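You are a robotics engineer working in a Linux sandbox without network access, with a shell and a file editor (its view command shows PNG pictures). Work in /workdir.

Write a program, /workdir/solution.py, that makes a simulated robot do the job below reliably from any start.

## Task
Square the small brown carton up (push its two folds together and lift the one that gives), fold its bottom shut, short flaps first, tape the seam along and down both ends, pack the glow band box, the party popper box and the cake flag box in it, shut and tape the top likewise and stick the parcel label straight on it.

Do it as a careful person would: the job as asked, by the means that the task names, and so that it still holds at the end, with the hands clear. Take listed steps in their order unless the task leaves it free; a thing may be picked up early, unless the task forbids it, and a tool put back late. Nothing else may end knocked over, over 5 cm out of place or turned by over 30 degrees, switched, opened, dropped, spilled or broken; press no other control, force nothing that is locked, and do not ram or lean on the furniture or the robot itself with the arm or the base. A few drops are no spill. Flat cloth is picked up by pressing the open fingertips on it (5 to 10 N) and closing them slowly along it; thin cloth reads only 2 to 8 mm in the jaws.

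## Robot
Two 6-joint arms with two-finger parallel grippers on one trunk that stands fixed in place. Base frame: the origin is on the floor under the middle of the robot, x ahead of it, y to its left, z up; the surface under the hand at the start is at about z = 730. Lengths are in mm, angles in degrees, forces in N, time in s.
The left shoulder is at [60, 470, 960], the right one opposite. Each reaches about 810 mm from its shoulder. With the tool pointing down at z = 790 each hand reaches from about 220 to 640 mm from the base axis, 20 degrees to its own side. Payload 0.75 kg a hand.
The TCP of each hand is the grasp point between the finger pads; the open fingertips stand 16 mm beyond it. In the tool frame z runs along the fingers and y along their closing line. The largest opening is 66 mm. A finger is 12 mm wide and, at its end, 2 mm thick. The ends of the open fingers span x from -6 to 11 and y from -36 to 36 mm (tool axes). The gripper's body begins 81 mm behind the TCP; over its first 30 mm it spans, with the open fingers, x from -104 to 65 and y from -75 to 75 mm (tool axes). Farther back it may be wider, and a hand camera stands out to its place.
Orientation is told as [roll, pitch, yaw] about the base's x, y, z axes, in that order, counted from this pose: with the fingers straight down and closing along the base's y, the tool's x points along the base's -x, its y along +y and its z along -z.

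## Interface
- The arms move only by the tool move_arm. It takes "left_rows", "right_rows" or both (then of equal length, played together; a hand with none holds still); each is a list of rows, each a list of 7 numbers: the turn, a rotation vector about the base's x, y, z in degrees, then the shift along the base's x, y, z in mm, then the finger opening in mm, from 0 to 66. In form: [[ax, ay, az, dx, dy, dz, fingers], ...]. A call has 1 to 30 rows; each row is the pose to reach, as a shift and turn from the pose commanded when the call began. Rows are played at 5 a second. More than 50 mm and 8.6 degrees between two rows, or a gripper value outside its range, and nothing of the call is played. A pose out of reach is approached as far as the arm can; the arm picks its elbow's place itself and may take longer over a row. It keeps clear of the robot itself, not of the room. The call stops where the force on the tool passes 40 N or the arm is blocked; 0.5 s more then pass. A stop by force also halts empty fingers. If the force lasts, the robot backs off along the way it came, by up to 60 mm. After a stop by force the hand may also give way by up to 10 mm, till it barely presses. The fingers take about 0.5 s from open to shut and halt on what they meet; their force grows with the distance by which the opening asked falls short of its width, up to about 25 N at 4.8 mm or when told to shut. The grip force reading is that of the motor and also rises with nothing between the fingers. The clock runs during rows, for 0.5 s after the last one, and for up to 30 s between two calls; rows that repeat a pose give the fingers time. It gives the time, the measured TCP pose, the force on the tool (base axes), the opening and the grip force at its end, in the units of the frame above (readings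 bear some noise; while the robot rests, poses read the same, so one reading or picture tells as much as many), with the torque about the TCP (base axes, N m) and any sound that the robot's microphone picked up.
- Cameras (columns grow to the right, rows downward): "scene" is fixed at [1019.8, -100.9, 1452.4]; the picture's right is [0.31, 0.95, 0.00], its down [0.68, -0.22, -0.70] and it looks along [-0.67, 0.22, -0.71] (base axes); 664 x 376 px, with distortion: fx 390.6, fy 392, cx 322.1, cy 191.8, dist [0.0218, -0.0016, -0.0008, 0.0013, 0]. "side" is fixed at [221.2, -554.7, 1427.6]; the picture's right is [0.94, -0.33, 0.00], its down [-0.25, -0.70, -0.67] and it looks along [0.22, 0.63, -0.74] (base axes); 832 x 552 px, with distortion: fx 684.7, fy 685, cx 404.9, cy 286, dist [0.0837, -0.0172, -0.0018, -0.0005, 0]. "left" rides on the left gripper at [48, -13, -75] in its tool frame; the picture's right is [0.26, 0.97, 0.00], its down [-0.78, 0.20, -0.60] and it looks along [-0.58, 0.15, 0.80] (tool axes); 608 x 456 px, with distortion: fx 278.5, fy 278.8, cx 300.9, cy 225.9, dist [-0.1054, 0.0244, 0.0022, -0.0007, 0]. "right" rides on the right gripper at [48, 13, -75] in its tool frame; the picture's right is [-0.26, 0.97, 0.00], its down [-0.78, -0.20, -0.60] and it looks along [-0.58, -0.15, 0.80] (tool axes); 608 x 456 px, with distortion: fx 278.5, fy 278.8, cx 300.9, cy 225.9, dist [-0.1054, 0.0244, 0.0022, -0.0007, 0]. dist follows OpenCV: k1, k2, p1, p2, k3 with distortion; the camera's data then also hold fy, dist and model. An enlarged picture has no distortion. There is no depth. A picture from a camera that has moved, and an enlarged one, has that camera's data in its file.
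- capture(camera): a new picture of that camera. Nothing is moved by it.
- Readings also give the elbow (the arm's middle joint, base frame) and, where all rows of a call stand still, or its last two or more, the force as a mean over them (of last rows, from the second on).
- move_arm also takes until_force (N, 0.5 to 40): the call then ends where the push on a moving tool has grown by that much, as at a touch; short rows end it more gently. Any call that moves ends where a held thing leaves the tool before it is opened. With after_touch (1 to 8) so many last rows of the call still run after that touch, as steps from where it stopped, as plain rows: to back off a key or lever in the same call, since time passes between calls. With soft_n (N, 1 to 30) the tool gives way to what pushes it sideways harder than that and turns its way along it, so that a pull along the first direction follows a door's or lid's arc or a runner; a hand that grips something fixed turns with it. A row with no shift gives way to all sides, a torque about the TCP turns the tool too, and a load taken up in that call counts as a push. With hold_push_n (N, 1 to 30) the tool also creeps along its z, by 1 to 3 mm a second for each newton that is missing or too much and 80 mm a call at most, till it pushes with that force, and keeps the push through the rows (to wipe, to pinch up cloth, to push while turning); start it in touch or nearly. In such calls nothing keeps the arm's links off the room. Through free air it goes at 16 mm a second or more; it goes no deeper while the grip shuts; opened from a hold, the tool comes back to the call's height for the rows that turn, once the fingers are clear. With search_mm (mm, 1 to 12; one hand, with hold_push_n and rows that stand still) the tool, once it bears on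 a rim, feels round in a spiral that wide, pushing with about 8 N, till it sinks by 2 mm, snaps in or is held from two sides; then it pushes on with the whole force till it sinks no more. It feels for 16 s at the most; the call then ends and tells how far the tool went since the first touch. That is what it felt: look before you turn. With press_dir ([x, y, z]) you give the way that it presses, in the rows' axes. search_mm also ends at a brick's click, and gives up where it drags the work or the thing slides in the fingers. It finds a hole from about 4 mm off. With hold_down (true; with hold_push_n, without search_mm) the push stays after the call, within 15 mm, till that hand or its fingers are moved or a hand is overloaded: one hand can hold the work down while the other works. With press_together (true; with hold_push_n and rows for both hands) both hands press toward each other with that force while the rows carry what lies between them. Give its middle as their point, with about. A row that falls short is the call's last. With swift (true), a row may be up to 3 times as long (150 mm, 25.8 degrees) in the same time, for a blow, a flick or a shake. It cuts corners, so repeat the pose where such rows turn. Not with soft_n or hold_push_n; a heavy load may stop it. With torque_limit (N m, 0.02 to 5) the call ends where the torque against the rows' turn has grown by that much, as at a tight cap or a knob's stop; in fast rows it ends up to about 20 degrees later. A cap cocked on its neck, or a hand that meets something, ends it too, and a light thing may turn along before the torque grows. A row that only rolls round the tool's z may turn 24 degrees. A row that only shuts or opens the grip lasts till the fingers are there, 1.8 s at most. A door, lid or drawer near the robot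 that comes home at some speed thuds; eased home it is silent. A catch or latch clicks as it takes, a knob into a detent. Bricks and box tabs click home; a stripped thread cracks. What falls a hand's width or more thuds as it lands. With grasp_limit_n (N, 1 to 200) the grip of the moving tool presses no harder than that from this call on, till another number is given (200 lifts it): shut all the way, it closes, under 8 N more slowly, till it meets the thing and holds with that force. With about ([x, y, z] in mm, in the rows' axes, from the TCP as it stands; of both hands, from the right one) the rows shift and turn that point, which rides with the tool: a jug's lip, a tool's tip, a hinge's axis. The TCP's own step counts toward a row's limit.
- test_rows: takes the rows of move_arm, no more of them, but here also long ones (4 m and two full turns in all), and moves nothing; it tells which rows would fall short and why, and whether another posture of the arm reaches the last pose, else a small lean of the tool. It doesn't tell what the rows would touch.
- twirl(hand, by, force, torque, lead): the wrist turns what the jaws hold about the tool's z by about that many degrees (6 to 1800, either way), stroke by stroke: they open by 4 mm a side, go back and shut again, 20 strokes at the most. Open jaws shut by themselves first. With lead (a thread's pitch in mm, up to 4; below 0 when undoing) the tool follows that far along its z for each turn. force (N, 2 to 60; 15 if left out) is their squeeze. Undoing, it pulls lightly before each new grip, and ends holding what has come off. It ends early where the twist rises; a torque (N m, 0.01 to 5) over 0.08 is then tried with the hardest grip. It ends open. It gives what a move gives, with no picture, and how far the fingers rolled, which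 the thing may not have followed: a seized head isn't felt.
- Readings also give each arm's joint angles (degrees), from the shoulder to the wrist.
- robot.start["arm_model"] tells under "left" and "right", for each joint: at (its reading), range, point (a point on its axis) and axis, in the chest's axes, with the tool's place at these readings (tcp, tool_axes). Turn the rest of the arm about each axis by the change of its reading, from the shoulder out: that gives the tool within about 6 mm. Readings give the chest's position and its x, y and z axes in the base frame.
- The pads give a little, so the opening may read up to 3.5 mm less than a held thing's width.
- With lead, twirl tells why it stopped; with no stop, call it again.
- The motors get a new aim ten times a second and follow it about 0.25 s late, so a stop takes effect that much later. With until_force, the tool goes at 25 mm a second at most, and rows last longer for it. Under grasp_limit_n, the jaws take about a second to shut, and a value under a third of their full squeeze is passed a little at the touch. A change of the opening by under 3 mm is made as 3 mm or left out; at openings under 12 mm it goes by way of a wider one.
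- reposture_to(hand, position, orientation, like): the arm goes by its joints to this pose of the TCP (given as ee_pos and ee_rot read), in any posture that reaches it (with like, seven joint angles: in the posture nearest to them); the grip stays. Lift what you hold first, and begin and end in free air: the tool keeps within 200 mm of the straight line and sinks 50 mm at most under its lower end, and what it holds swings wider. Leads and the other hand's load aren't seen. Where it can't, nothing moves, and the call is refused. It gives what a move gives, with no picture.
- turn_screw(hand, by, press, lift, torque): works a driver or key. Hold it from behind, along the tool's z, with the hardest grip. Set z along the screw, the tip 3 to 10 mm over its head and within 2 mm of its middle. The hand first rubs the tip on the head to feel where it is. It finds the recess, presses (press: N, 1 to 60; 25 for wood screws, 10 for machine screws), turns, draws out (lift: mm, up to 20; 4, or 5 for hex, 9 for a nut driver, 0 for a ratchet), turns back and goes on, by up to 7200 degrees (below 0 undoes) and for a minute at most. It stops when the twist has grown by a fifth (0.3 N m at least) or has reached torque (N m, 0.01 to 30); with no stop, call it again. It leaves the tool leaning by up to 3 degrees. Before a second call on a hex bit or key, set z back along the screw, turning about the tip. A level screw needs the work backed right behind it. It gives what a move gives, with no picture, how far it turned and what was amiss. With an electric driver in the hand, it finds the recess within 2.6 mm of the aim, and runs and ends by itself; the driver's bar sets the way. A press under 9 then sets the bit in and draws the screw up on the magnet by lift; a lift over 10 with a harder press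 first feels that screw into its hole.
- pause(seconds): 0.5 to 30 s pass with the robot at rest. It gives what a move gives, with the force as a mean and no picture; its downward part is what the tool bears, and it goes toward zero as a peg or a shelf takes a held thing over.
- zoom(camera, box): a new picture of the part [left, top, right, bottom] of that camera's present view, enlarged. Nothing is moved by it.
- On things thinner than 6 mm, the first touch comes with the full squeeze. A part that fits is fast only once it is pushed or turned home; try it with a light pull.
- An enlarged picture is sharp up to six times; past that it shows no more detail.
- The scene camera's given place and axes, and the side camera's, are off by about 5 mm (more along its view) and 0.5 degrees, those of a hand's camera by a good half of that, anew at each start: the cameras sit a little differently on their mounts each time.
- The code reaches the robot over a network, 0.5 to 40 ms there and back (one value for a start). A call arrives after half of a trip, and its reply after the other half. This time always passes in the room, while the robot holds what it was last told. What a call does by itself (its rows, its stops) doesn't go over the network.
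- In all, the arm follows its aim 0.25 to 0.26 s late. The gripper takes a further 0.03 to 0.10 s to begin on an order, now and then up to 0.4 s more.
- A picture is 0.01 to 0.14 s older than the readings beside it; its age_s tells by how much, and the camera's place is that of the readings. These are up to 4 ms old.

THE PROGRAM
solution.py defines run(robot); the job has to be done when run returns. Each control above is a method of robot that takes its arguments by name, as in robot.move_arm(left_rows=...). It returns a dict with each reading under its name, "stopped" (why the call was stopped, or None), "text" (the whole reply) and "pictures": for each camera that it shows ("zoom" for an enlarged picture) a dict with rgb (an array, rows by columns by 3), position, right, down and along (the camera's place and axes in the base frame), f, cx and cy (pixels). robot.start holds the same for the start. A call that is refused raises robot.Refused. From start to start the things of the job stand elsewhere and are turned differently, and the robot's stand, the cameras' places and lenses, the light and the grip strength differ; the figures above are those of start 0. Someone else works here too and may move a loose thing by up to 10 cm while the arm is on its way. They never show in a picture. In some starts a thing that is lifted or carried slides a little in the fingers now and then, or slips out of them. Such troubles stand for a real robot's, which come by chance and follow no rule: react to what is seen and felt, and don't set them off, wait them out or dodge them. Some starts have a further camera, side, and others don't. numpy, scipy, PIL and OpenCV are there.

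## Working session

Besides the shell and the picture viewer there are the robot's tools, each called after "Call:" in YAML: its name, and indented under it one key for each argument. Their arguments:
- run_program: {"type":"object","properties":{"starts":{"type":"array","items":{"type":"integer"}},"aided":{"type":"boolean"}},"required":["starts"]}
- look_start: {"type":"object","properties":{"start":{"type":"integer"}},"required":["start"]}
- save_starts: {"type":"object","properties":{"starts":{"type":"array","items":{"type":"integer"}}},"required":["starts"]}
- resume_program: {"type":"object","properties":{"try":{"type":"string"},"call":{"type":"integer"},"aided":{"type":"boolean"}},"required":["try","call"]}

Start 0 reads:
clock: 0.0
left_ee_pos: [420.3, 431.0, 1000.7]
left_ee_rot: [0.1, 0.6, -0.1]
left_contact_force: [-0.3, 0.0, -0.3]
left_moment: [-0.03, -0.04, -0.01]
left_width: 66.0
left_gripper_force: 0.1
left_joint angles: [6.2, 2.0, 0.0, 99.1, -0.1, 79.6, 6.1]
left_elbow: [130.2, 461.9, 1258.0]
right_ee_pos: [348.4, -60.2, 991.2]
right_ee_rot: [-0.7, 0.5, 0.0]
right_contact_force: [0.5, 1.0, 1.3]
right_moment: [-0.03, -0.02, 0.02]
right_width: 66.0
right_gripper_force: 0.2
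right_joint angles: [54.9, 30.7, 0.0, 58.6, 0.1, 91.6, 54.8]
right_elbow: [178.0, -303.0, 1187.0]
chest position: [-0.1, 0.0, 959.9]
chest axes: [[1.0, -0.0004, 0.0], [0.0004, 1.0, 0.0], [0.0, 0.0, 1.0]]
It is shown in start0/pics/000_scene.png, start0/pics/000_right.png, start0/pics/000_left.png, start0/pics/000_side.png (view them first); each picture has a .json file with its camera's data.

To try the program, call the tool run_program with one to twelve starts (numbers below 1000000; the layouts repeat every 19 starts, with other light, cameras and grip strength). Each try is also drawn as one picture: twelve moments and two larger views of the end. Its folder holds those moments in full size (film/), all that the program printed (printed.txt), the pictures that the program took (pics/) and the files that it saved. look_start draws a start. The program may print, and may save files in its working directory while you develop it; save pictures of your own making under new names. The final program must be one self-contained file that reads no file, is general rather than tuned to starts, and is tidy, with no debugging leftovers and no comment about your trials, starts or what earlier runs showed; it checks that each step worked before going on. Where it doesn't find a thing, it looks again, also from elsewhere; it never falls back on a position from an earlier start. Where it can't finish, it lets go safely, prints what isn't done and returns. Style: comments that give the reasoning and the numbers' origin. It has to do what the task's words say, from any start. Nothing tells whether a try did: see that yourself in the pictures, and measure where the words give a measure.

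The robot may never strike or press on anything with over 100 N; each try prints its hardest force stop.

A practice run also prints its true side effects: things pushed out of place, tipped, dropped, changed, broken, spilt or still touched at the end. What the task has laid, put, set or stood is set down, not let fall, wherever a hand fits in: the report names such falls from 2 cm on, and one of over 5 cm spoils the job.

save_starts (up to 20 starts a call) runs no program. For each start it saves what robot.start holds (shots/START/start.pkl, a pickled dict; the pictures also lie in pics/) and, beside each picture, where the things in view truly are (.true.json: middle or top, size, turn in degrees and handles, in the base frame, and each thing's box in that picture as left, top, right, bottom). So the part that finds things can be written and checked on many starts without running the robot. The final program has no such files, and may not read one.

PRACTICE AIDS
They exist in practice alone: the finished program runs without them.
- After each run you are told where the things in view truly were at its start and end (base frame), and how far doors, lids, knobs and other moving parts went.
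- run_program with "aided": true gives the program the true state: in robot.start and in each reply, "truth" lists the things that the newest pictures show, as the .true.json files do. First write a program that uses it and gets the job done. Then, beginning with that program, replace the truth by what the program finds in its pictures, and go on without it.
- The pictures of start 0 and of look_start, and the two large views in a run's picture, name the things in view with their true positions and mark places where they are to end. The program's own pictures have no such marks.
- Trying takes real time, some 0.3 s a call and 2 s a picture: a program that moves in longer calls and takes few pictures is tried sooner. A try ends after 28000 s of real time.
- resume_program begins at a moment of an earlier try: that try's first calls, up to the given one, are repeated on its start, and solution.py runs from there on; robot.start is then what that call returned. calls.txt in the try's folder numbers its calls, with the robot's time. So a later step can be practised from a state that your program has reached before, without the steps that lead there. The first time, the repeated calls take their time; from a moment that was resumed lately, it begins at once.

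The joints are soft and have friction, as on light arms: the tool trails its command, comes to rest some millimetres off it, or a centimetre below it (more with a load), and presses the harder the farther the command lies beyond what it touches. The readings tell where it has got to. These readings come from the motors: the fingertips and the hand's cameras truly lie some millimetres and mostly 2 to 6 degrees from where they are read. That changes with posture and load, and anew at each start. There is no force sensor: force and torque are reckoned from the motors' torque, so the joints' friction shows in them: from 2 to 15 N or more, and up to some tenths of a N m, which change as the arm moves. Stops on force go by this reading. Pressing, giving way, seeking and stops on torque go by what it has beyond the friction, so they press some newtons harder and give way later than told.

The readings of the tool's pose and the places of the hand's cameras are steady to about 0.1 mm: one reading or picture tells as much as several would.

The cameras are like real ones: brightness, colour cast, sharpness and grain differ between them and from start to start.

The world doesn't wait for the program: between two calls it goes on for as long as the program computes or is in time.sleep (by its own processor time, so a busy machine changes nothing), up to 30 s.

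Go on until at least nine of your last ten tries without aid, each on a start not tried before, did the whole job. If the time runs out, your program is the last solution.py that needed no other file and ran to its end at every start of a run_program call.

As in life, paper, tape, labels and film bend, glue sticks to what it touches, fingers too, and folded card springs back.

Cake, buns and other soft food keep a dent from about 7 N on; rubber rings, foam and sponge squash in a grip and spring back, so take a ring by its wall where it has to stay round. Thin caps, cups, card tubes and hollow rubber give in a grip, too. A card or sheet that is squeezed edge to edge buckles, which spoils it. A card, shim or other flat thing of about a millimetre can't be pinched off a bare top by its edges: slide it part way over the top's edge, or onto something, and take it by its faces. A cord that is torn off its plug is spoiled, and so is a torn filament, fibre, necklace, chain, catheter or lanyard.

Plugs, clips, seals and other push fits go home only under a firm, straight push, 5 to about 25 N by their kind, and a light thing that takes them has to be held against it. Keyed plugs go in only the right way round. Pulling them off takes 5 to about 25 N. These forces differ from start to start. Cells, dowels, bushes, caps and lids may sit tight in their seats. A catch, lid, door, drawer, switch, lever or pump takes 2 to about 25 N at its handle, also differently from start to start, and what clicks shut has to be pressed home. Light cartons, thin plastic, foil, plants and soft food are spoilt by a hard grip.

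```bash
cd /workdir; ls -laR . | head -60; cat start0/pics/*.json; nproc; free -g; python3 -V
```

```text
.:
total 16
drwxr-xr-x  4 agent agent 4096 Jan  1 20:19 .
drwxr-xr-x 22 root  root  4096 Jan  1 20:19 ..
drwxr-xr-x  2 agent agent 4096 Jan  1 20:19 pics
drwxr-xr-x  3 agent agent 4096 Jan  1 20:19 start0

./pics:
total 8
drwxr-xr-x 2 agent agent 4096 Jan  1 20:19 .
drwxr-xr-x 4 agent agent 4096 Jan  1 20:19 ..

./start0:
total 12
drwxr-xr-x 3 agent agent 4096 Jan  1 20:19 .
drwxr-xr-x 4 agent agent 4096 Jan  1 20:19 ..
drwxr-xr-x 2 agent agent 4096 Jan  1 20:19 pics

./start0/pics:
total 1780
drwxr-xr-x 2 agent agent   4096 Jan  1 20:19 .
drwxr-xr-x 3 agent agent   4096 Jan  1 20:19 ..
-rw-r--r-- 1 agent agent    274 Jan  1  1970 000_left.json
-rw-r--r-- 1 agent agent 427079 Jan  1  1970 000_left.png
-rw-r--r-- 1 agent agent    276 Jan  1  1970 000_right.json
-rw-r--r-- 1 agent agent 344886 Jan  1  1970 000_right.png
-rw-r--r-- 1 agent agent    275 Jan  1  1970 000_scene.json
-rw-r--r-- 1 agent agent 429040 Jan  1  1970 000_scene.png
-rw-r--r-- 1 agent agent    277 Jan  1  1970 000_side.json
-rw-r--r-- 1 agent agent 587108 Jan  1  1970 000_side.png
{"position": [372.2, 418.1, 1075.5], "right": [-0.255, 0.9669, 0.0047], "down": [0.7814, 0.2032, 0.5901], "along": [0.5696, 0.1542, -0.8074], "f": 278.5, "cx": 300.9, "cy": 225.9, "fy": 278.8, "dist": [-0.1054, 0.0244, 0.0022, -0.0007, 0], "model": "radial", "age_s": 0.079}{"position": [301.5, -46.4, 1066.4], "right": [0.2542, 0.9671, -0.0144], "down": [0.781, -0.1965, 0.5928], "along": [0.5704, -0.1619, -0.8052], "f": 278.5, "cx": 300.9, "cy": 225.9, "fy": 278.8, "dist": [-0.1054, 0.0244, 0.0022, -0.0007, 0], "model": "radial", "age_s": 0.096}{"position": [1019.8, -100.9, 1452.4], "right": [0.3091, 0.951, 0.0], "down":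 [0.6796, -0.2209, -0.6995], "along": [-0.6652, 0.2162, -0.7146], "f": 390.6, "cx": 322.1, "cy": 191.8, "fy": 392.0, "dist": [0.0218, -0.0016, -0.0008, 0.0013, 0], "model": "radial", "age_s": 0.064}{"position": [221.2, -554.7, 1427.6], "right": [0.9438, -0.3306, 0.0], "down": [-0.2456, -0.7011, -0.6694], "along": [0.2213, 0.6317, -0.7429], "f": 684.7, "cx": 404.9, "cy": 286.0, "fy": 685.0, "dist": [0.0837, -0.0172, -0.0018, -0.0005, 0], "model": "radial", "age_s": 0.069}2
               total        used        free      shared  buff/cache   available
Mem:               3           0           3           0           0           3
Swap:              0           0           0
Python 3.13.15
```

View /workdir/start0/pics/000_scene.png

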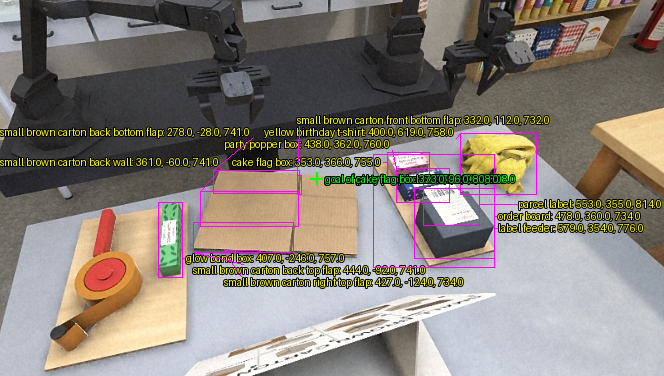

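View /workdir/start0/pics/000_side.png

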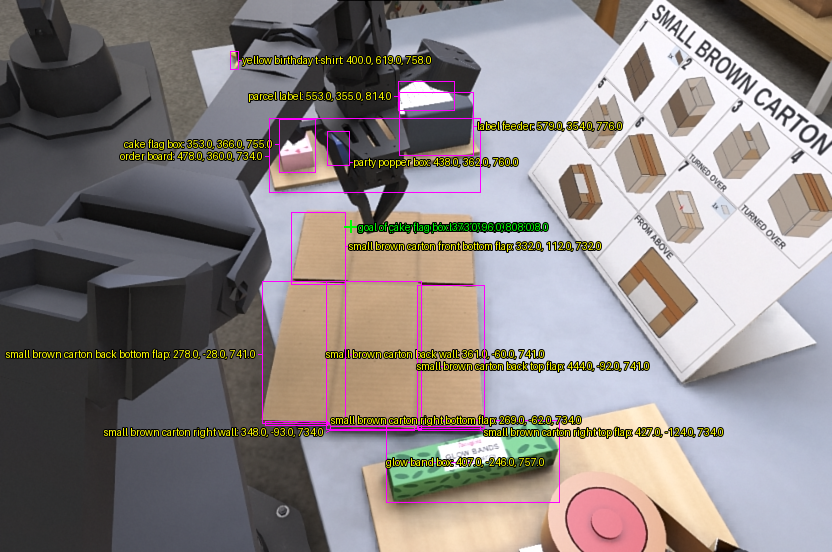

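View /workdir/start0/pics/000_left.png

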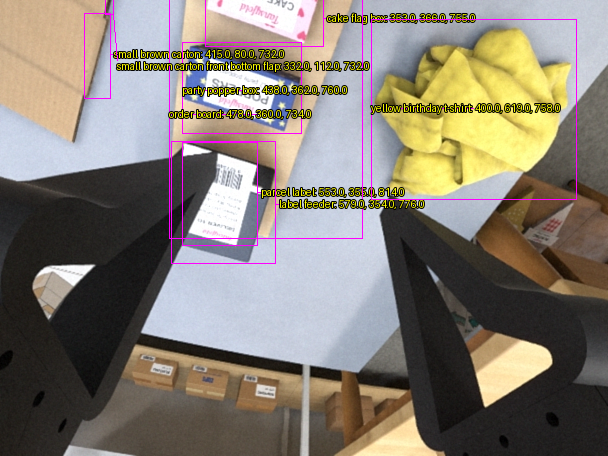

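View /workdir/start0/pics/000_right.png

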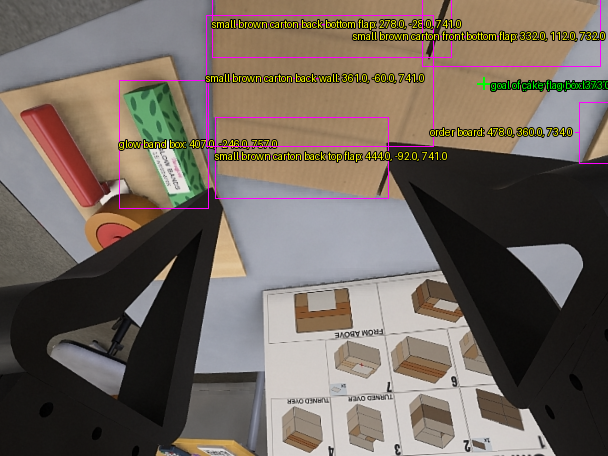

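Call:
save_starts:
  starts: [0,1,2,3,4,5,6,7,8,9,10,11,12,13,14,15,16,17,18]

```text
shots/0: start.pkl, pics/000_scene.true.json, pics/000_right.true.json, pics/000_left.true.json, pics/000_side.true.json
shots/1: start.pkl, pics/000_scene.true.json, pics/000_right.true.json, pics/000_left.true.json, pics/000_side.true.json
shots/2: start.pkl, pics/000_scene.true.json, pics/000_right.true.json, pics/000_left.true.json, pics/000_side.true.json
shots/3: start.pkl, pics/000_scene.true.json, pics/000_right.true.json, pics/000_left.true.json, pics/000_side.true.json
shots/4: start.pkl, pics/000_scene.true.json, pics/000_right.true.json, pics/000_left.true.json, pics/000_side.true.json
shots/5: start.pkl, pics/000_scene.true.json, pics/000_right.true.json, pics/000_left.true.json, pics/000_side.true.json
shots/6: start.pkl, pics/000_scene.true.json, pics/000_right.true.json, pics/000_left.true.json, pics/000_side.true.json
shots/7: start.pkl, pics/000_scene.true.json, pics/000_right.true.json, pics/000_left.true.json, pics/000_side.true.json
shots/8: start.pkl, pics/000_scene.true.json, pics/000_right.true.json, pics/000_left.true.json, pics/000_side.true.json
shots/9: start.pkl, pics/000_scene.true.json, pics/000_right.true.json, pics/000_left.true.json, pics/000_side.true.json
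shots/10: start.pkl, pics/000_scene.true.json, pics/000_right.true.json, pics/000_left.true.json, pics/000_side.true.json
shots/11: start.pkl, pics/000_scene.true.json, pics/000_right.true.json, pics/000_left.true.json, pics/000_side.true.json
shots/12: start.pkl, pics/000_scene.true.json, pics/000_right.true.json, pics/000_left.true.json, pics/000_side.true.json
shots/13: start.pkl, pics/000_scene.true.json, pics/000_right.true.json, pics/000_left.true.json, pics/000_side.true.json
shots/14: start.pkl, pics/000_scene.true.json, pics/000_right.true.json, pics/000_left.true.json, pics/000_side.true.json
shots/15: start.pkl, pics/000_scene.true.json, pics/000_right.true.json, pics/000_left.true.json, pics/000_side.true.json
shots/16: start.pkl, pics/000_scene.true.json, pics/000_right.true.json, pics/000_left.true.json, pics/000_side.true.json
shots/17: start.pkl, pics/000_scene.true.json, pics/000_right.true.json, pics/000_left.true.json, pics/000_side.true.json
shots/18: start.pkl, pics/000_scene.true.json, pics/000_right.true.json, pics/000_left.true.json, pics/000_side.true.json
```

```bash
cd /workdir; ls -la shots/0 shots/0/pics; cat shots/0/pics/000_scene.true.json; echo; python3 -c "
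import pickle
d=pickle.load(open('shots/0/start.pkl','rb'))
for k,v in d.items():
    if k=='pictures':
        for c,p in v.items(): print(c,{a:(b if a!='rgb' else b.shape) for a,b in p.items()})
    else: print(k,':',v)
"; pip list 2>/dev/null
```

```text
shots/0:
total 3720
drwxr-xr-x  3 agent agent    4096 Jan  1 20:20 .
drwxr-xr-x 21 agent agent    4096 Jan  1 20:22 ..
drwxr-xr-x  2 agent agent    4096 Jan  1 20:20 pics
-rw-r--r--  1 agent agent 3795699 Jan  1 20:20 start.pkl

shots/0/pics:
total 1796
drwxr-xr-x 2 agent agent   4096 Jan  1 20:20 .
drwxr-xr-x 3 agent agent   4096 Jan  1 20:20 ..
-rw-r--r-- 1 agent agent    274 Jan  1  1970 000_left.json
-rw-r--r-- 1 agent agent 439417 Jan  1  1970 000_left.png
-rw-r--r-- 1 agent agent   3278 Jan  1  1970 000_left.true.json
-rw-r--r-- 1 agent agent    276 Jan  1  1970 000_right.json
-rw-r--r-- 1 agent agent 345538 Jan  1  1970 000_right.png
-rw-r--r-- 1 agent agent   3224 Jan  1  1970 000_right.true.json
-rw-r--r-- 1 agent agent    275 Jan  1  1970 000_scene.json
-rw-r--r-- 1 agent agent 428919 Jan  1  1970 000_scene.png
-rw-r--r-- 1 agent agent   3402 Jan  1  1970 000_scene.true.json
-rw-r--r-- 1 agent agent    277 Jan  1  1970 000_side.json
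-rw-r--r-- 1 agent agent 575796 Jan  1  1970 000_side.png
-rw-r--r-- 1 agent agent   3456 Jan  1  1970 000_side.true.json
{"time_s": 0.0, "things": [{"name": "small brown carton", "centre": [415.0, 80.0, 732.0], "size": [220.0, 101.0, 4.0], "yaw": -111.0, "tilt": 0, "foot_top_z": [730.0, 733.0]}, {"name": "glow band box", "centre": [407.0, -246.0, 757.0], "size": [180.0, 36.0, 36.0], "yaw": -5.0, "tilt": 0, "foot_top_z": [739.0, 775.0], "box": [158, 202, 182, 277]}, {"name": "small brown carton inside", "top": [373.0, 96.0, 808.0], "size": [208.0, 138.0], "yaw": -111.0}, {"name": "party popper box", "centre": [438.0, 362.0, 760.0], "size": [110.0, 52.0, 42.0], "yaw": -93.0, "tilt": 0, "foot_top_z": [739.0, 781.0], "box": [396, 168, 449, 202]}, {"name": "cake flag box", "centre": [353.0, 366.0, 755.0], "size": [95.0, 50.0, 32.0], "yaw": -93.0, "tilt": 0, "foot_top_z": [739.0, 771.0], "box": [387, 152, 429, 178]}, {"name": "parcel label", "centre": [553.0, 355.0, 814.0], "size": [76.0, 114.0, 0.0], "yaw": -93.0, "tilt": 0, "foot_top_z": [813.0, 815.0], "box": [423, 183, 479, 225]}, {"name": "small brown carton back wall", "centre": [361.0, -60.0, 741.0], "moves": "turns", "axis": [-0.93, 0.36, 0.0], "pivot": [321.0, -163.0, 739.0], "now": 178.0, "shut_open": [90.0, 0.0], "box": [200, 191, 298, 226]}, {"name": "small brown carton right wall", "centre": [348.0, -93.0, 734.0], "moves": "turns", "axis": [-0.93, 0.36, 0.0], "pivot": [375.0, -23.0, 733.0], "now": 2.0, "shut_open": [90.0, 0.0]}, {"name": "small brown carton back bottom flap", "centre": [278.0, -28.0, 741.0], "handles": [[237.0, -51.0, 741.0]], "moves": "turns", "axis": [-0.36, -0.93, 0.0], "pivot": [314.0, -42.0, 741.0], "now": 0.0, "shut_open": [90.0, 0.0], "box": [213, 170, 299, 193]}, {"name": "small brown carton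 back top flap", "centre": [444.0, -92.0, 741.0], "handles": [[472.0, -103.0, 741.0]], "moves": "turns", "axis": [0.36, 0.93, 0.0], "pivot": [408.0, -78.0, 741.0], "now": 0.0, "shut_open": [90.0, 0.0], "box": [193, 222, 293, 252]}, {"name": "small brown carton right bottom flap", "centre": [269.0, -62.0, 734.0], "handles": [[250.0, -29.0, 734.0]], "moves": "turns", "axis": [0.36, 0.93, -0.03], "pivot": [305.0, -76.0, 734.0], "now": -0.0, "shut_open": [90.0, 0.0]}, {"name": "small brown carton right top flap", "centre": [427.0, -124.0, 734.0], "handles": [[455.0, -134.0, 734.0]], "moves": "turns", "axis": [-0.36, -0.93, 0.03], "pivot": [392.0, -110.0, 734.0], "now": -0.0, "shut_open": [90.0, 0.0], "box": [224, 250, 258, 252]}, {"name": "order board", "centre": [478.0, 360.0, 734.0], "size": [160.0, 340.0, 9.0], "yaw": -93.0, "tilt": 0, "foot_top_z": [730.0, 739.0], "box": [373, 154, 494, 267]}, {"name": "label feeder", "centre": [579.0, 354.0, 776.0], "size": [120.0, 118.0, 75.0], "yaw": -93.0, "tilt": 0, "foot_top_z": [739.0, 814.0], "box": [414, 188, 494, 258]}, {"name": "yellow birthday t-shirt", "centre": [400.0, 619.0, 758.0], "corners": [[385.0, 508.0, 741.0], [517.0, 571.0, 738.0], [405.0, 718.0, 768.0], [309.0, 697.0, 743.0]], "top_z": 803.0, "own_corners": [[337.0, 637.0, 732.0], [366.0, 550.0, 732.0], [396.0, 523.0, 731.0], [356.0, 701.0, 731.0]], "lies_open": 0.2, "neck": [500.0, 598.0, 732.0], "box": [460, 133, 536, 194]}, {"name": "small brown carton front bottom flap", "centre": [332.0, 112.0, 732.0], "handles": [[317.0, 156.0, 732.0]], "moves": "turns", "axis": [0.36, 0.93, 0.0], "pivot": [368.0, 98.0, 732.0], "now": 0.0, "shut_open": [90.0, 0.0], "box": [297, 175, 301, 194]}]}
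stopped : None
text : clock: 0.0
left_ee_pos: [420.3, 431.0, 1000.7]
left_ee_rot: [0.1, 0.6, -0.1]
left_contact_force: [-0.3, 0.0, -0.3]
left_moment: [-0.03, -0.04, -0.01]
left_width: 66.0
left_gripper_force: 0.1
left_joint angles: [6.2, 2.0, 0.0, 99.1, -0.1, 79.6, 6.1]
left_elbow: [130.2, 461.9, 1258.0]
right_ee_pos: [348.4, -60.2, 991.2]
right_ee_rot: [-0.7, 0.5, 0.0]
right_contact_force: [0.5, 1.0, 1.3]
right_moment: [-0.03, -0.02, 0.02]
right_width: 66.0
right_gripper_force: 0.2
right_joint angles: [54.9, 30.7, 0.0, 58.6, 0.1, 91.6, 54.8]
right_elbow: [178.0, -303.0, 1187.0]
chest position: [-0.1, 0.0, 959.9]
chest axes: [[1.0, -0.0004, 0.0], [0.0004, 1.0, 0.0], [0.0, 0.0, 1.0]]
clock : 0.0
left_ee_pos : [420.3, 431.0, 1000.7]
left_ee_rot : [0.1, 0.6, -0.1]
left_contact_force : [-0.3, 0.0, -0.3]
left_moment : [-0.03, -0.04, -0.01]
left_width : 66.0
left_gripper_force : 0.1
left_joint angles : [6.2, 2.0, 0.0, 99.1, -0.1, 79.6, 6.1]
left_elbow : [130.2, 461.9, 1258.0]
right_ee_pos : [348.4, -60.2, 991.2]
right_ee_rot : [-0.7, 0.5, 0.0]
right_contact_force : [0.5, 1.0, 1.3]
right_moment : [-0.03, -0.02, 0.02]
right_width : 66.0
right_gripper_force : 0.2
right_joint angles : [54.9, 30.7, 0.0, 58.6, 0.1, 91.6, 54.8]
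right_elbow : [178.0, -303.0, 1187.0]
chest position : [-0.1, 0.0, 959.9]
chest axes : [[1.0, -0.0004, 0.0], [0.0004, 1.0, 0.0], [0.0, 0.0, 1.0]]
scene {'position': array([1019.8, -100.9, 1452.4]), 'right': array([0.3091, 0.951 , 0.    ]), 'down': array([ 0.6796, -0.2209, -0.6995]), 'along': array([-0.6652,  0.2162, -0.7146]), 'f': 390.6, 'cx': 322.1, 'cy': 191.8, 'fy': 392.0, 'dist': array([ 0.0218, -0.0016, -0.0008,  0.0013,  0.    ]), 'model': 'radial', 'age_s': 0.064, 'rgb': (376, 664, 3)}
right {'position': array([ 301.5,  -46.4, 1066.4]), 'right': array([ 0.2542,  0.9671, -0.0144]), 'down': array([ 0.781 , -0.1965,  0.5928]), 'along': array([ 0.5704, -0.1619, -0.8052]), 'f': 278.5, 'cx': 300.9, 'cy': 225.9, 'fy': 278.8, 'dist': array([-0.1054,  0.0244,  0.0022, -0.0007,  0.    ]), 'model': 'radial', 'age_s': 0.096, 'rgb': (456, 608, 3)}
left {'position': array([ 372.2,  418.1, 1075.5]), 'right': array([-0.255 ,  0.9669,  0.0047]), 'down': array([0.7814, 0.2032, 0.5901]), 'along': array([ 0.5696,  0.1542, -0.8074]), 'f': 278.5, 'cx': 300.9, 'cy': 225.9, 'fy': 278.8, 'dist': array([-0.1054,  0.0244,  0.0022, -0.0007,  0.    ]), 'model': 'radial', 'age_s': 0.079, 'rgb': (456, 608, 3)}
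side {'position': array([ 221.2, -554.7, 1427.6]), 'right': array([ 0.9438, -0.3306,  0.    ]), 'down': array([-0.2456, -0.7011, -0.6694]), 'along': array([ 0.2213,  0.6317, -0.7429]), 'f': 684.7, 'cx': 404.9, 'cy': 286.0, 'fy': 685.0, 'dist': array([ 0.0837, -0.0172, -0.0018, -0.0005,  0.    ]), 'model': 'radial', 'age_s': 0.069, 'rgb': (552, 832, 3)}
arm_model : {'left': {'at': [6.2, 1.97, 0.0, 99.07, -0.07, 79.61, 6.06], 'range': [[-175.0, 175.0], [-104.0, 70.0], [0.0, 0.0], [2.0, 178.0], [-175.0, 175.0], [-105.0, 126.0], [-175.0, 175.0]], 'point': [[60.0, 470.0, -48.0], [60.0, 470.0, 0.0], [60.0, 470.0, 0.0], [129.4, 462.5, 297.8], [324.6, 441.3, 259.5], [422.2, 430.7, 240.3], [421.0, 430.9, 135.6]], 'axis': [[0.0, 0.0, -1.0], [0.1079, 0.9942, 0.0], [0.0, 0.0, 0.0], [0.1079, 0.9942, 0.0], [-0.9758, 0.1059, 0.1915], [0.1081, 0.9941, 0.0012], [0.0111, -0.0024, 0.9999]], 'slides': [False, False, False, False, False, False, False], 'tcp': [420.0, 431.2, 40.6], 'tool_axes': [[-0.9999, 0.0018, 0.0103], [0.0018, 1.0, 0.0024], [-0.0103, 0.0024, -0.9999]]}, 'right': {'at': [54.86, 30.73, 0.0, 58.59, 0.06, 91.59, 54.75], 'range': [[-175.0, 175.0], [-104.0, 70.0], [0.0, 0.0], [2.0, 178.0], [-175.0, 175.0], [-105.0, 126.0], [-175.0, 175.0]], 'point': [[60.0, -470.0, -48.1], [60.0, -470.0, 0.0], [60.0, -470.0, 0.0], [177.7, -302.8, 227.4], [292.8, -139.3, 229.8], [350.4, -57.5, 231.0], [349.3, -58.8, 126.3]], 'axis': [[0.0, 0.0, 1.0], [-0.8177, 0.5756, 0.0], [0.0, 0.0, 0.0], [-0.8177, 0.5756, 0.0], [0.5756, 0.8177, 0.0119], [-0.8177, 0.5756, 0.0011], [-0.01, -0.0124, -0.9999]], 'slides': [False, False, False, False, False, False, False], 'tcp': [348.5, -60.0, 31.3], 'tool_axes': [[-1.0, -0.001, 0.0092], [-0.0011, 0.9999, -0.0124], [-0.0092, -0.0124, -0.9999]]}}
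```

```bash
cd /workdir; mkdir -p w; cat > w/mont.py <<'E'
import sys, cv2, numpy as np
def mont(ims, cols, w=None):
    ims=[cv2.imread(i) if isinstance(i,str) else i for i in ims]
    if w is None: w=ims[0].shape[1]
    ims=[cv2.resize(i,(w,int(i.shape[0]*w/i.shape[1])),interpolation=cv2.INTER_AREA if w<i.shape[1] else cv2.INTER_CUBIC) for i in ims]
    h=max(i.shape[0] for i in ims)
    rows=(len(ims)+cols-1)//cols
    out=np.zeros((rows*h,cols*w,3),np.uint8)
    for k,i in enumerate(ims):
        r,c=divmod(k,cols); out[r*h:r*h+i.shape[0],c*w:c*w+w]=i
    return out
if __name__=='__main__':
    out,cols,w=sys.argv[1],int(sys.argv[2]),int(sys.argv[3])
    cv2.imwrite(out,mont(sys.argv[4:],cols,w))
E
python3 w/mont.py w/m1.png 3 664 shots/{0,1,2,3,4,5,6,7,8}/pics/000_scene.png; python3 w/mont.py w/m2.png 3 664 shots/{9,10,11,12,13,14,15,16,17,18}/pics/000_scene.png
python3 - <<'E'
import json,glob
for s in range(19):
    th={}
    for f in glob.glob(f'shots/{s}/pics/*.true.json'):
        for t in json.load(open(f))['things']: th[t['name']]=t
    print('---',s)
    for n,t in th.items():
        if 'flap' in n or 'wall' in n: continue
        print('  ',n,t.get('centre',t.get('top')),t.get('size'),t.get('yaw'))
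E
```

```text
--- 0
   small brown carton [415.0, 80.0, 732.0] [220.0, 101.0, 4.0] -111.0
   glow band box [407.0, -246.0, 757.0] [180.0, 36.0, 36.0] -5.0
   small brown carton inside [373.0, 96.0, 808.0] [208.0, 138.0] -111.0
   party popper box [438.0, 362.0, 760.0] [110.0, 52.0, 42.0] -93.0
   cake flag box [353.0, 366.0, 755.0] [95.0, 50.0, 32.0] -93.0
   parcel label [553.0, 355.0, 814.0] [76.0, 114.0, 0.0] -93.0
   order board [478.0, 360.0, 734.0] [160.0, 340.0, 9.0] -93.0
   label feeder [579.0, 354.0, 776.0] [120.0, 118.0, 75.0] -93.0
   yellow birthday t-shirt [400.0, 619.0, 758.0] None None
--- 1
   small brown carton [430.0, 105.0, 732.0] [220.0, 101.0, 4.0] -90.0
   glow band box [433.0, -273.0, 757.0] [180.0, 36.0, 36.0] -9.0
   small brown carton inside [385.0, 105.0, 808.0] [208.0, 138.0] -90.0
   party popper box [421.0, 354.0, 760.0] [110.0, 52.0, 42.0] -88.0
   cake flag box [336.0, 351.0, 755.0] [95.0, 50.0, 32.0] -88.0
   parcel label [536.0, 359.0, 814.0] [76.0, 114.0, 0.0] -88.0
   label feeder [562.0, 359.0, 776.0] [120.0, 118.0, 75.0] -88.0
   order board [461.0, 356.0, 734.0] [160.0, 340.0, 9.0] -88.0
   yellow birthday t-shirt [400.0, 619.0, 758.0] None None
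--- 2
   small brown carton [414.0, 100.0, 732.0] [220.0, 101.0, 4.0] -99.0
   glow band box [548.0, -313.0, 757.0] [180.0, 36.0, 36.0] -98.0
   small brown carton inside [370.0, 107.0, 808.0] [208.0, 138.0] -99.0
   party popper box [390.0, 376.0, 760.0] [110.0, 52.0, 42.0] -92.0
   cake flag box [305.0, 378.0, 755.0] [95.0, 50.0, 32.0] -92.0
   parcel label [505.0, 373.0, 814.0] [76.0, 114.0, 0.0] -92.0
   label feeder [531.0, 372.0, 776.0] [120.0, 118.0, 75.0] -92.0
   order board [430.0, 375.0, 734.0] [160.0, 340.0, 9.0] -92.0
--- 3
   small brown carton [395.0, 62.0, 732.0] [220.0, 101.0, 4.0] -80.0
   glow band box [325.0, -264.0, 757.0] [180.0, 36.0, 36.0] 6.0
   small brown carton inside [351.0, 55.0, 808.0] [208.0, 138.0] -80.0
   party popper box [394.0, 352.0, 760.0] [110.0, 52.0, 42.0] -99.0
   cake flag box [310.0, 365.0, 755.0] [95.0, 50.0, 32.0] -99.0
   parcel label [507.0, 335.0, 814.0] [76.0, 114.0, 0.0] -99.0
   order board [433.0, 346.0, 734.0] [160.0, 340.0, 9.0] -99.0
   label feeder [533.0, 331.0, 776.0] [120.0, 118.0, 75.0] -99.0
--- 4
   small brown carton [342.0, 74.0, 732.0] [220.0, 101.0, 4.0] -99.0
   glow band box [302.0, -245.0, 757.0] [180.0, 36.0, 36.0] -2.0
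   small brown carton inside [298.0, 81.0, 808.0] [208.0, 138.0] -99.0
   party popper box [323.0, 374.0, 760.0] [110.0, 52.0, 42.0] -105.0
   cake flag box [241.0, 397.0, 755.0] [95.0, 50.0, 32.0] -105.0
   parcel label [434.0, 344.0, 814.0] [76.0, 114.0, 0.0] -105.0
   label feeder [459.0, 337.0, 776.0] [120.0, 118.0, 75.0] -105.0
   order board [361.0, 364.0, 734.0] [160.0, 340.0, 9.0] -105.0
--- 5
   small brown carton [317.0, 84.0, 732.0] [220.0, 101.0, 4.0] -75.0
   glow band box [329.0, -228.0, 757.0] [180.0, 36.0, 36.0] 1.0
   small brown carton inside [274.0, 73.0, 808.0] [208.0, 138.0] -75.0
   party popper box [448.0, 334.0, 760.0] [110.0, 52.0, 42.0] 88.0
   cake flag box [533.0, 331.0, 755.0] [95.0, 50.0, 32.0] 88.0
   parcel label [333.0, 337.0, 814.0] [76.0, 114.0, 0.0] 88.0
   label feeder [307.0, 338.0, 776.0] [120.0, 118.0, 75.0] 88.0
   order board [408.0, 335.0, 734.0] [160.0, 340.0, 9.0] 88.0
--- 6
   small brown carton [344.0, 94.0, 732.0] [220.0, 101.0, 4.0] -84.0
   glow band box [448.0, -300.0, 757.0] [180.0, 36.0, 36.0] -82.0
   small brown carton inside [300.0, 89.0, 808.0] [208.0, 138.0] -84.0
   party popper box [474.0, 324.0, 760.0] [110.0, 52.0, 42.0] 90.0
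   cake flag box [559.0, 325.0, 755.0] [95.0, 50.0, 32.0] 90.0
   parcel label [359.0, 324.0, 814.0] [76.0, 114.0, 0.0] 90.0
   label feeder [333.0, 324.0, 776.0] [120.0, 118.0, 75.0] 90.0
   order board [434.0, 324.0, 734.0] [160.0, 340.0, 9.0] 90.0
--- 7
   small brown carton [380.0, 105.0, 732.0] [220.0, 101.0, 4.0] -90.0
   glow band box [350.0, -225.0, 757.0] [180.0, 36.0, 36.0] 0.0
   small brown carton inside [335.0, 105.0, 808.0] [208.0, 138.0] -90.0
   party popper box [360.0, 335.0, 760.0] [110.0, 52.0, 42.0] -90.0
   cake flag box [275.0, 335.0, 755.0] [95.0, 50.0, 32.0] -90.0
   parcel label [475.0, 335.0, 814.0] [76.0, 114.0, 0.0] -90.0
   order board [400.0, 335.0, 734.0] [160.0, 340.0, 9.0] -90.0
--- 8
   small brown carton [380.0, 105.0, 732.0] [220.0, 101.0, 4.0] -90.0
   glow band box [516.0, -326.0, 757.0] [180.0, 36.0, 36.0] -103.0
   small brown carton inside [335.0, 105.0, 808.0] [208.0, 138.0] -90.0
   party popper box [360.0, 335.0, 760.0] [110.0, 52.0, 42.0] -90.0
   cake flag box [275.0, 335.0, 755.0] [95.0, 50.0, 32.0] -90.0
   parcel label [475.0, 335.0, 814.0] [76.0, 114.0, 0.0] -90.0
   label feeder [501.0, 335.0, 776.0] [120.0, 118.0, 75.0] -90.0
   order board [400.0, 335.0, 734.0] [160.0, 340.0, 9.0] -90.0
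   yellow birthday t-shirt [350.0, 619.0, 758.0] None None
--- 9
   small brown carton [394.0, 90.0, 732.0] [220.0, 101.0, 4.0] -87.0
   glow band box [338.0, -221.0, 757.0] [180.0, 36.0, 36.0] 3.0
   small brown carton inside [349.0, 88.0, 808.0] [208.0, 138.0] -87.0
   party popper box [470.0, 355.0, 760.0] [110.0, 52.0, 42.0] 80.0
   cake flag box [554.0, 340.0, 755.0] [95.0, 50.0, 32.0] 80.0
   parcel label [357.0, 375.0, 814.0] [76.0, 114.0, 0.0] 80.0
   label feeder [331.0, 379.0, 776.0] [120.0, 118.0, 75.0] 80.0
   order board [430.0, 362.0, 734.0] [160.0, 340.0, 9.0] 80.0
--- 10
   small brown carton [347.0, 59.0, 732.0] [220.0, 101.0, 4.0] -102.0
   glow band box [312.0, -261.0, 757.0] [180.0, 36.0, 36.0] -11.0
   small brown carton inside [303.0, 68.0, 808.0] [208.0, 138.0] -102.0
   party popper box [321.0, 323.0, 760.0] [110.0, 52.0, 42.0] -86.0
   cake flag box [236.0, 317.0, 755.0] [95.0, 50.0, 32.0] -86.0
   parcel label [435.0, 330.0, 814.0] [76.0, 114.0, 0.0] -86.0
   label feeder [461.0, 332.0, 776.0] [120.0, 118.0, 75.0] -86.0
--- 11
   small brown carton [395.0, 79.0, 732.0] [220.0, 101.0, 4.0] -78.0
   glow band box [411.0, -374.0, 757.0] [180.0, 36.0, 36.0] 0.0
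   small brown carton inside [351.0, 70.0, 808.0] [208.0, 138.0] -78.0
   party popper box [422.0, 317.0, 760.0] [110.0, 52.0, 42.0] -86.0
   cake flag box [338.0, 311.0, 755.0] [95.0, 50.0, 32.0] -86.0
   parcel label [537.0, 325.0, 814.0] [76.0, 114.0, 0.0] -86.0
   order board [462.0, 320.0, 734.0] [160.0, 340.0, 9.0] -86.0
   label feeder [563.0, 326.0, 776.0] [120.0, 118.0, 75.0] -86.0
--- 12
   small brown carton [398.0, 81.0, 732.0] [220.0, 101.0, 4.0] -99.0
   glow band box [364.0, -234.0, 757.0] [180.0, 36.0, 36.0] -7.0
   small brown carton inside [354.0, 88.0, 808.0] [208.0, 138.0] -99.0
   party popper box [386.0, 363.0, 760.0] [110.0, 52.0, 42.0] -100.0
   cake flag box [303.0, 378.0, 755.0] [95.0, 50.0, 32.0] -100.0
   parcel label [499.0, 343.0, 814.0] [76.0, 114.0, 0.0] -100.0
   order board [426.0, 356.0, 734.0] [160.0, 340.0, 9.0] -100.0
   label feeder [525.0, 338.0, 776.0] [120.0, 118.0, 75.0] -100.0
--- 13
   small brown carton [369.0, 97.0, 732.0] [220.0, 101.0, 4.0] -74.0
   glow band box [378.0, -231.0, 757.0] [180.0, 36.0, 36.0] -1.0
   small brown carton inside [326.0, 85.0, 808.0] [208.0, 138.0] -74.0
   party popper box [416.0, 338.0, 760.0] [110.0, 52.0, 42.0] -82.0
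   cake flag box [331.0, 326.0, 755.0] [95.0, 50.0, 32.0] -82.0
   parcel label [530.0, 353.0, 814.0] [76.0, 114.0, 0.0] -82.0
   label feeder [555.0, 357.0, 776.0] [120.0, 118.0, 75.0] -82.0
   order board [455.0, 343.0, 734.0] [160.0, 340.0, 9.0] -82.0
--- 14
   small brown carton [367.0, 78.0, 732.0] [220.0, 101.0, 4.0] -103.0
   glow band box [343.0, -259.0, 757.0] [180.0, 36.0, 36.0] 0.0
   small brown carton inside [324.0, 88.0, 808.0] [208.0, 138.0] -103.0
   party popper box [361.0, 373.0, 760.0] [110.0, 52.0, 42.0] -102.0
   cake flag box [278.0, 391.0, 755.0] [95.0, 50.0, 32.0] -102.0
   parcel label [474.0, 350.0, 814.0] [76.0, 114.0, 0.0] -102.0
   label feeder [499.0, 345.0, 776.0] [120.0, 118.0, 75.0] -102.0
   order board [400.0, 365.0, 734.0] [160.0, 340.0, 9.0] -102.0
--- 15
   small brown carton [408.0, 101.0, 732.0] [220.0, 101.0, 4.0] -81.0
   glow band box [487.0, -285.0, 757.0] [180.0, 36.0, 36.0] -86.0
   small brown carton inside [364.0, 95.0, 808.0] [208.0, 138.0] -81.0
   party popper box [362.0, 362.0, 760.0] [110.0, 52.0, 42.0] -95.0
   cake flag box [277.0, 369.0, 755.0] [95.0, 50.0, 32.0] -95.0
   parcel label [476.0, 352.0, 814.0] [76.0, 114.0, 0.0] -95.0
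   label feeder [502.0, 350.0, 776.0] [120.0, 118.0, 75.0] -95.0
   order board [401.0, 358.0, 734.0] [160.0, 340.0, 9.0] -95.0
--- 16
   small brown carton [379.0, 49.0, 732.0] [220.0, 101.0, 4.0] -92.0
   glow band box [347.0, -260.0, 757.0] [180.0, 36.0, 36.0] -5.0
   small brown carton inside [334.0, 50.0, 808.0] [208.0, 138.0] -92.0
   party popper box [469.0, 315.0, 760.0] [110.0, 52.0, 42.0] 84.0
   cake flag box [553.0, 306.0, 755.0] [95.0, 50.0, 32.0] 84.0
   parcel label [354.0, 327.0, 814.0] [76.0, 114.0, 0.0] 84.0
   label feeder [329.0, 329.0, 776.0] [120.0, 118.0, 75.0] 84.0
   order board [429.0, 319.0, 734.0] [160.0, 340.0, 9.0] 84.0
--- 17
   small brown carton [315.0, 88.0, 732.0] [220.0, 101.0, 4.0] -94.0
   glow band box [354.0, -222.0, 757.0] [180.0, 36.0, 36.0] -3.0
   small brown carton inside [271.0, 92.0, 808.0] [208.0, 138.0] -94.0
   party popper box [369.0, 359.0, 760.0] [110.0, 52.0, 42.0] -84.0
   cake flag box [284.0, 349.0, 755.0] [95.0, 50.0, 32.0] -84.0
   parcel label [483.0, 371.0, 814.0] [76.0, 114.0, 0.0] -84.0
   label feeder [509.0, 374.0, 776.0] [120.0, 118.0, 75.0] -84.0
   order board [409.0, 363.0, 734.0] [160.0, 340.0, 9.0] -84.0
   yellow birthday t-shirt [350.0, 619.0, 758.0] None None
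--- 18
   small brown carton [449.0, 129.0, 732.0] [220.0, 101.0, 4.0] -92.0
   glow band box [372.0, -265.0, 757.0] [180.0, 36.0, 36.0] 0.0
   small brown carton inside [404.0, 131.0, 808.0] [208.0, 138.0] -92.0
   party popper box [440.0, 364.0, 760.0] [110.0, 52.0, 42.0] -81.0
   cake flag box [357.0, 350.0, 755.0] [95.0, 50.0, 32.0] -81.0
   parcel label [554.0, 383.0, 814.0] [76.0, 114.0, 0.0] -81.0
   label feeder [579.0, 387.0, 776.0] [120.0, 118.0, 75.0] -81.0
   order board [480.0, 370.0, 734.0] [160.0, 340.0, 9.0] -81.0
   yellow birthday t-shirt [400.0, 619.0, 758.0] None None
```

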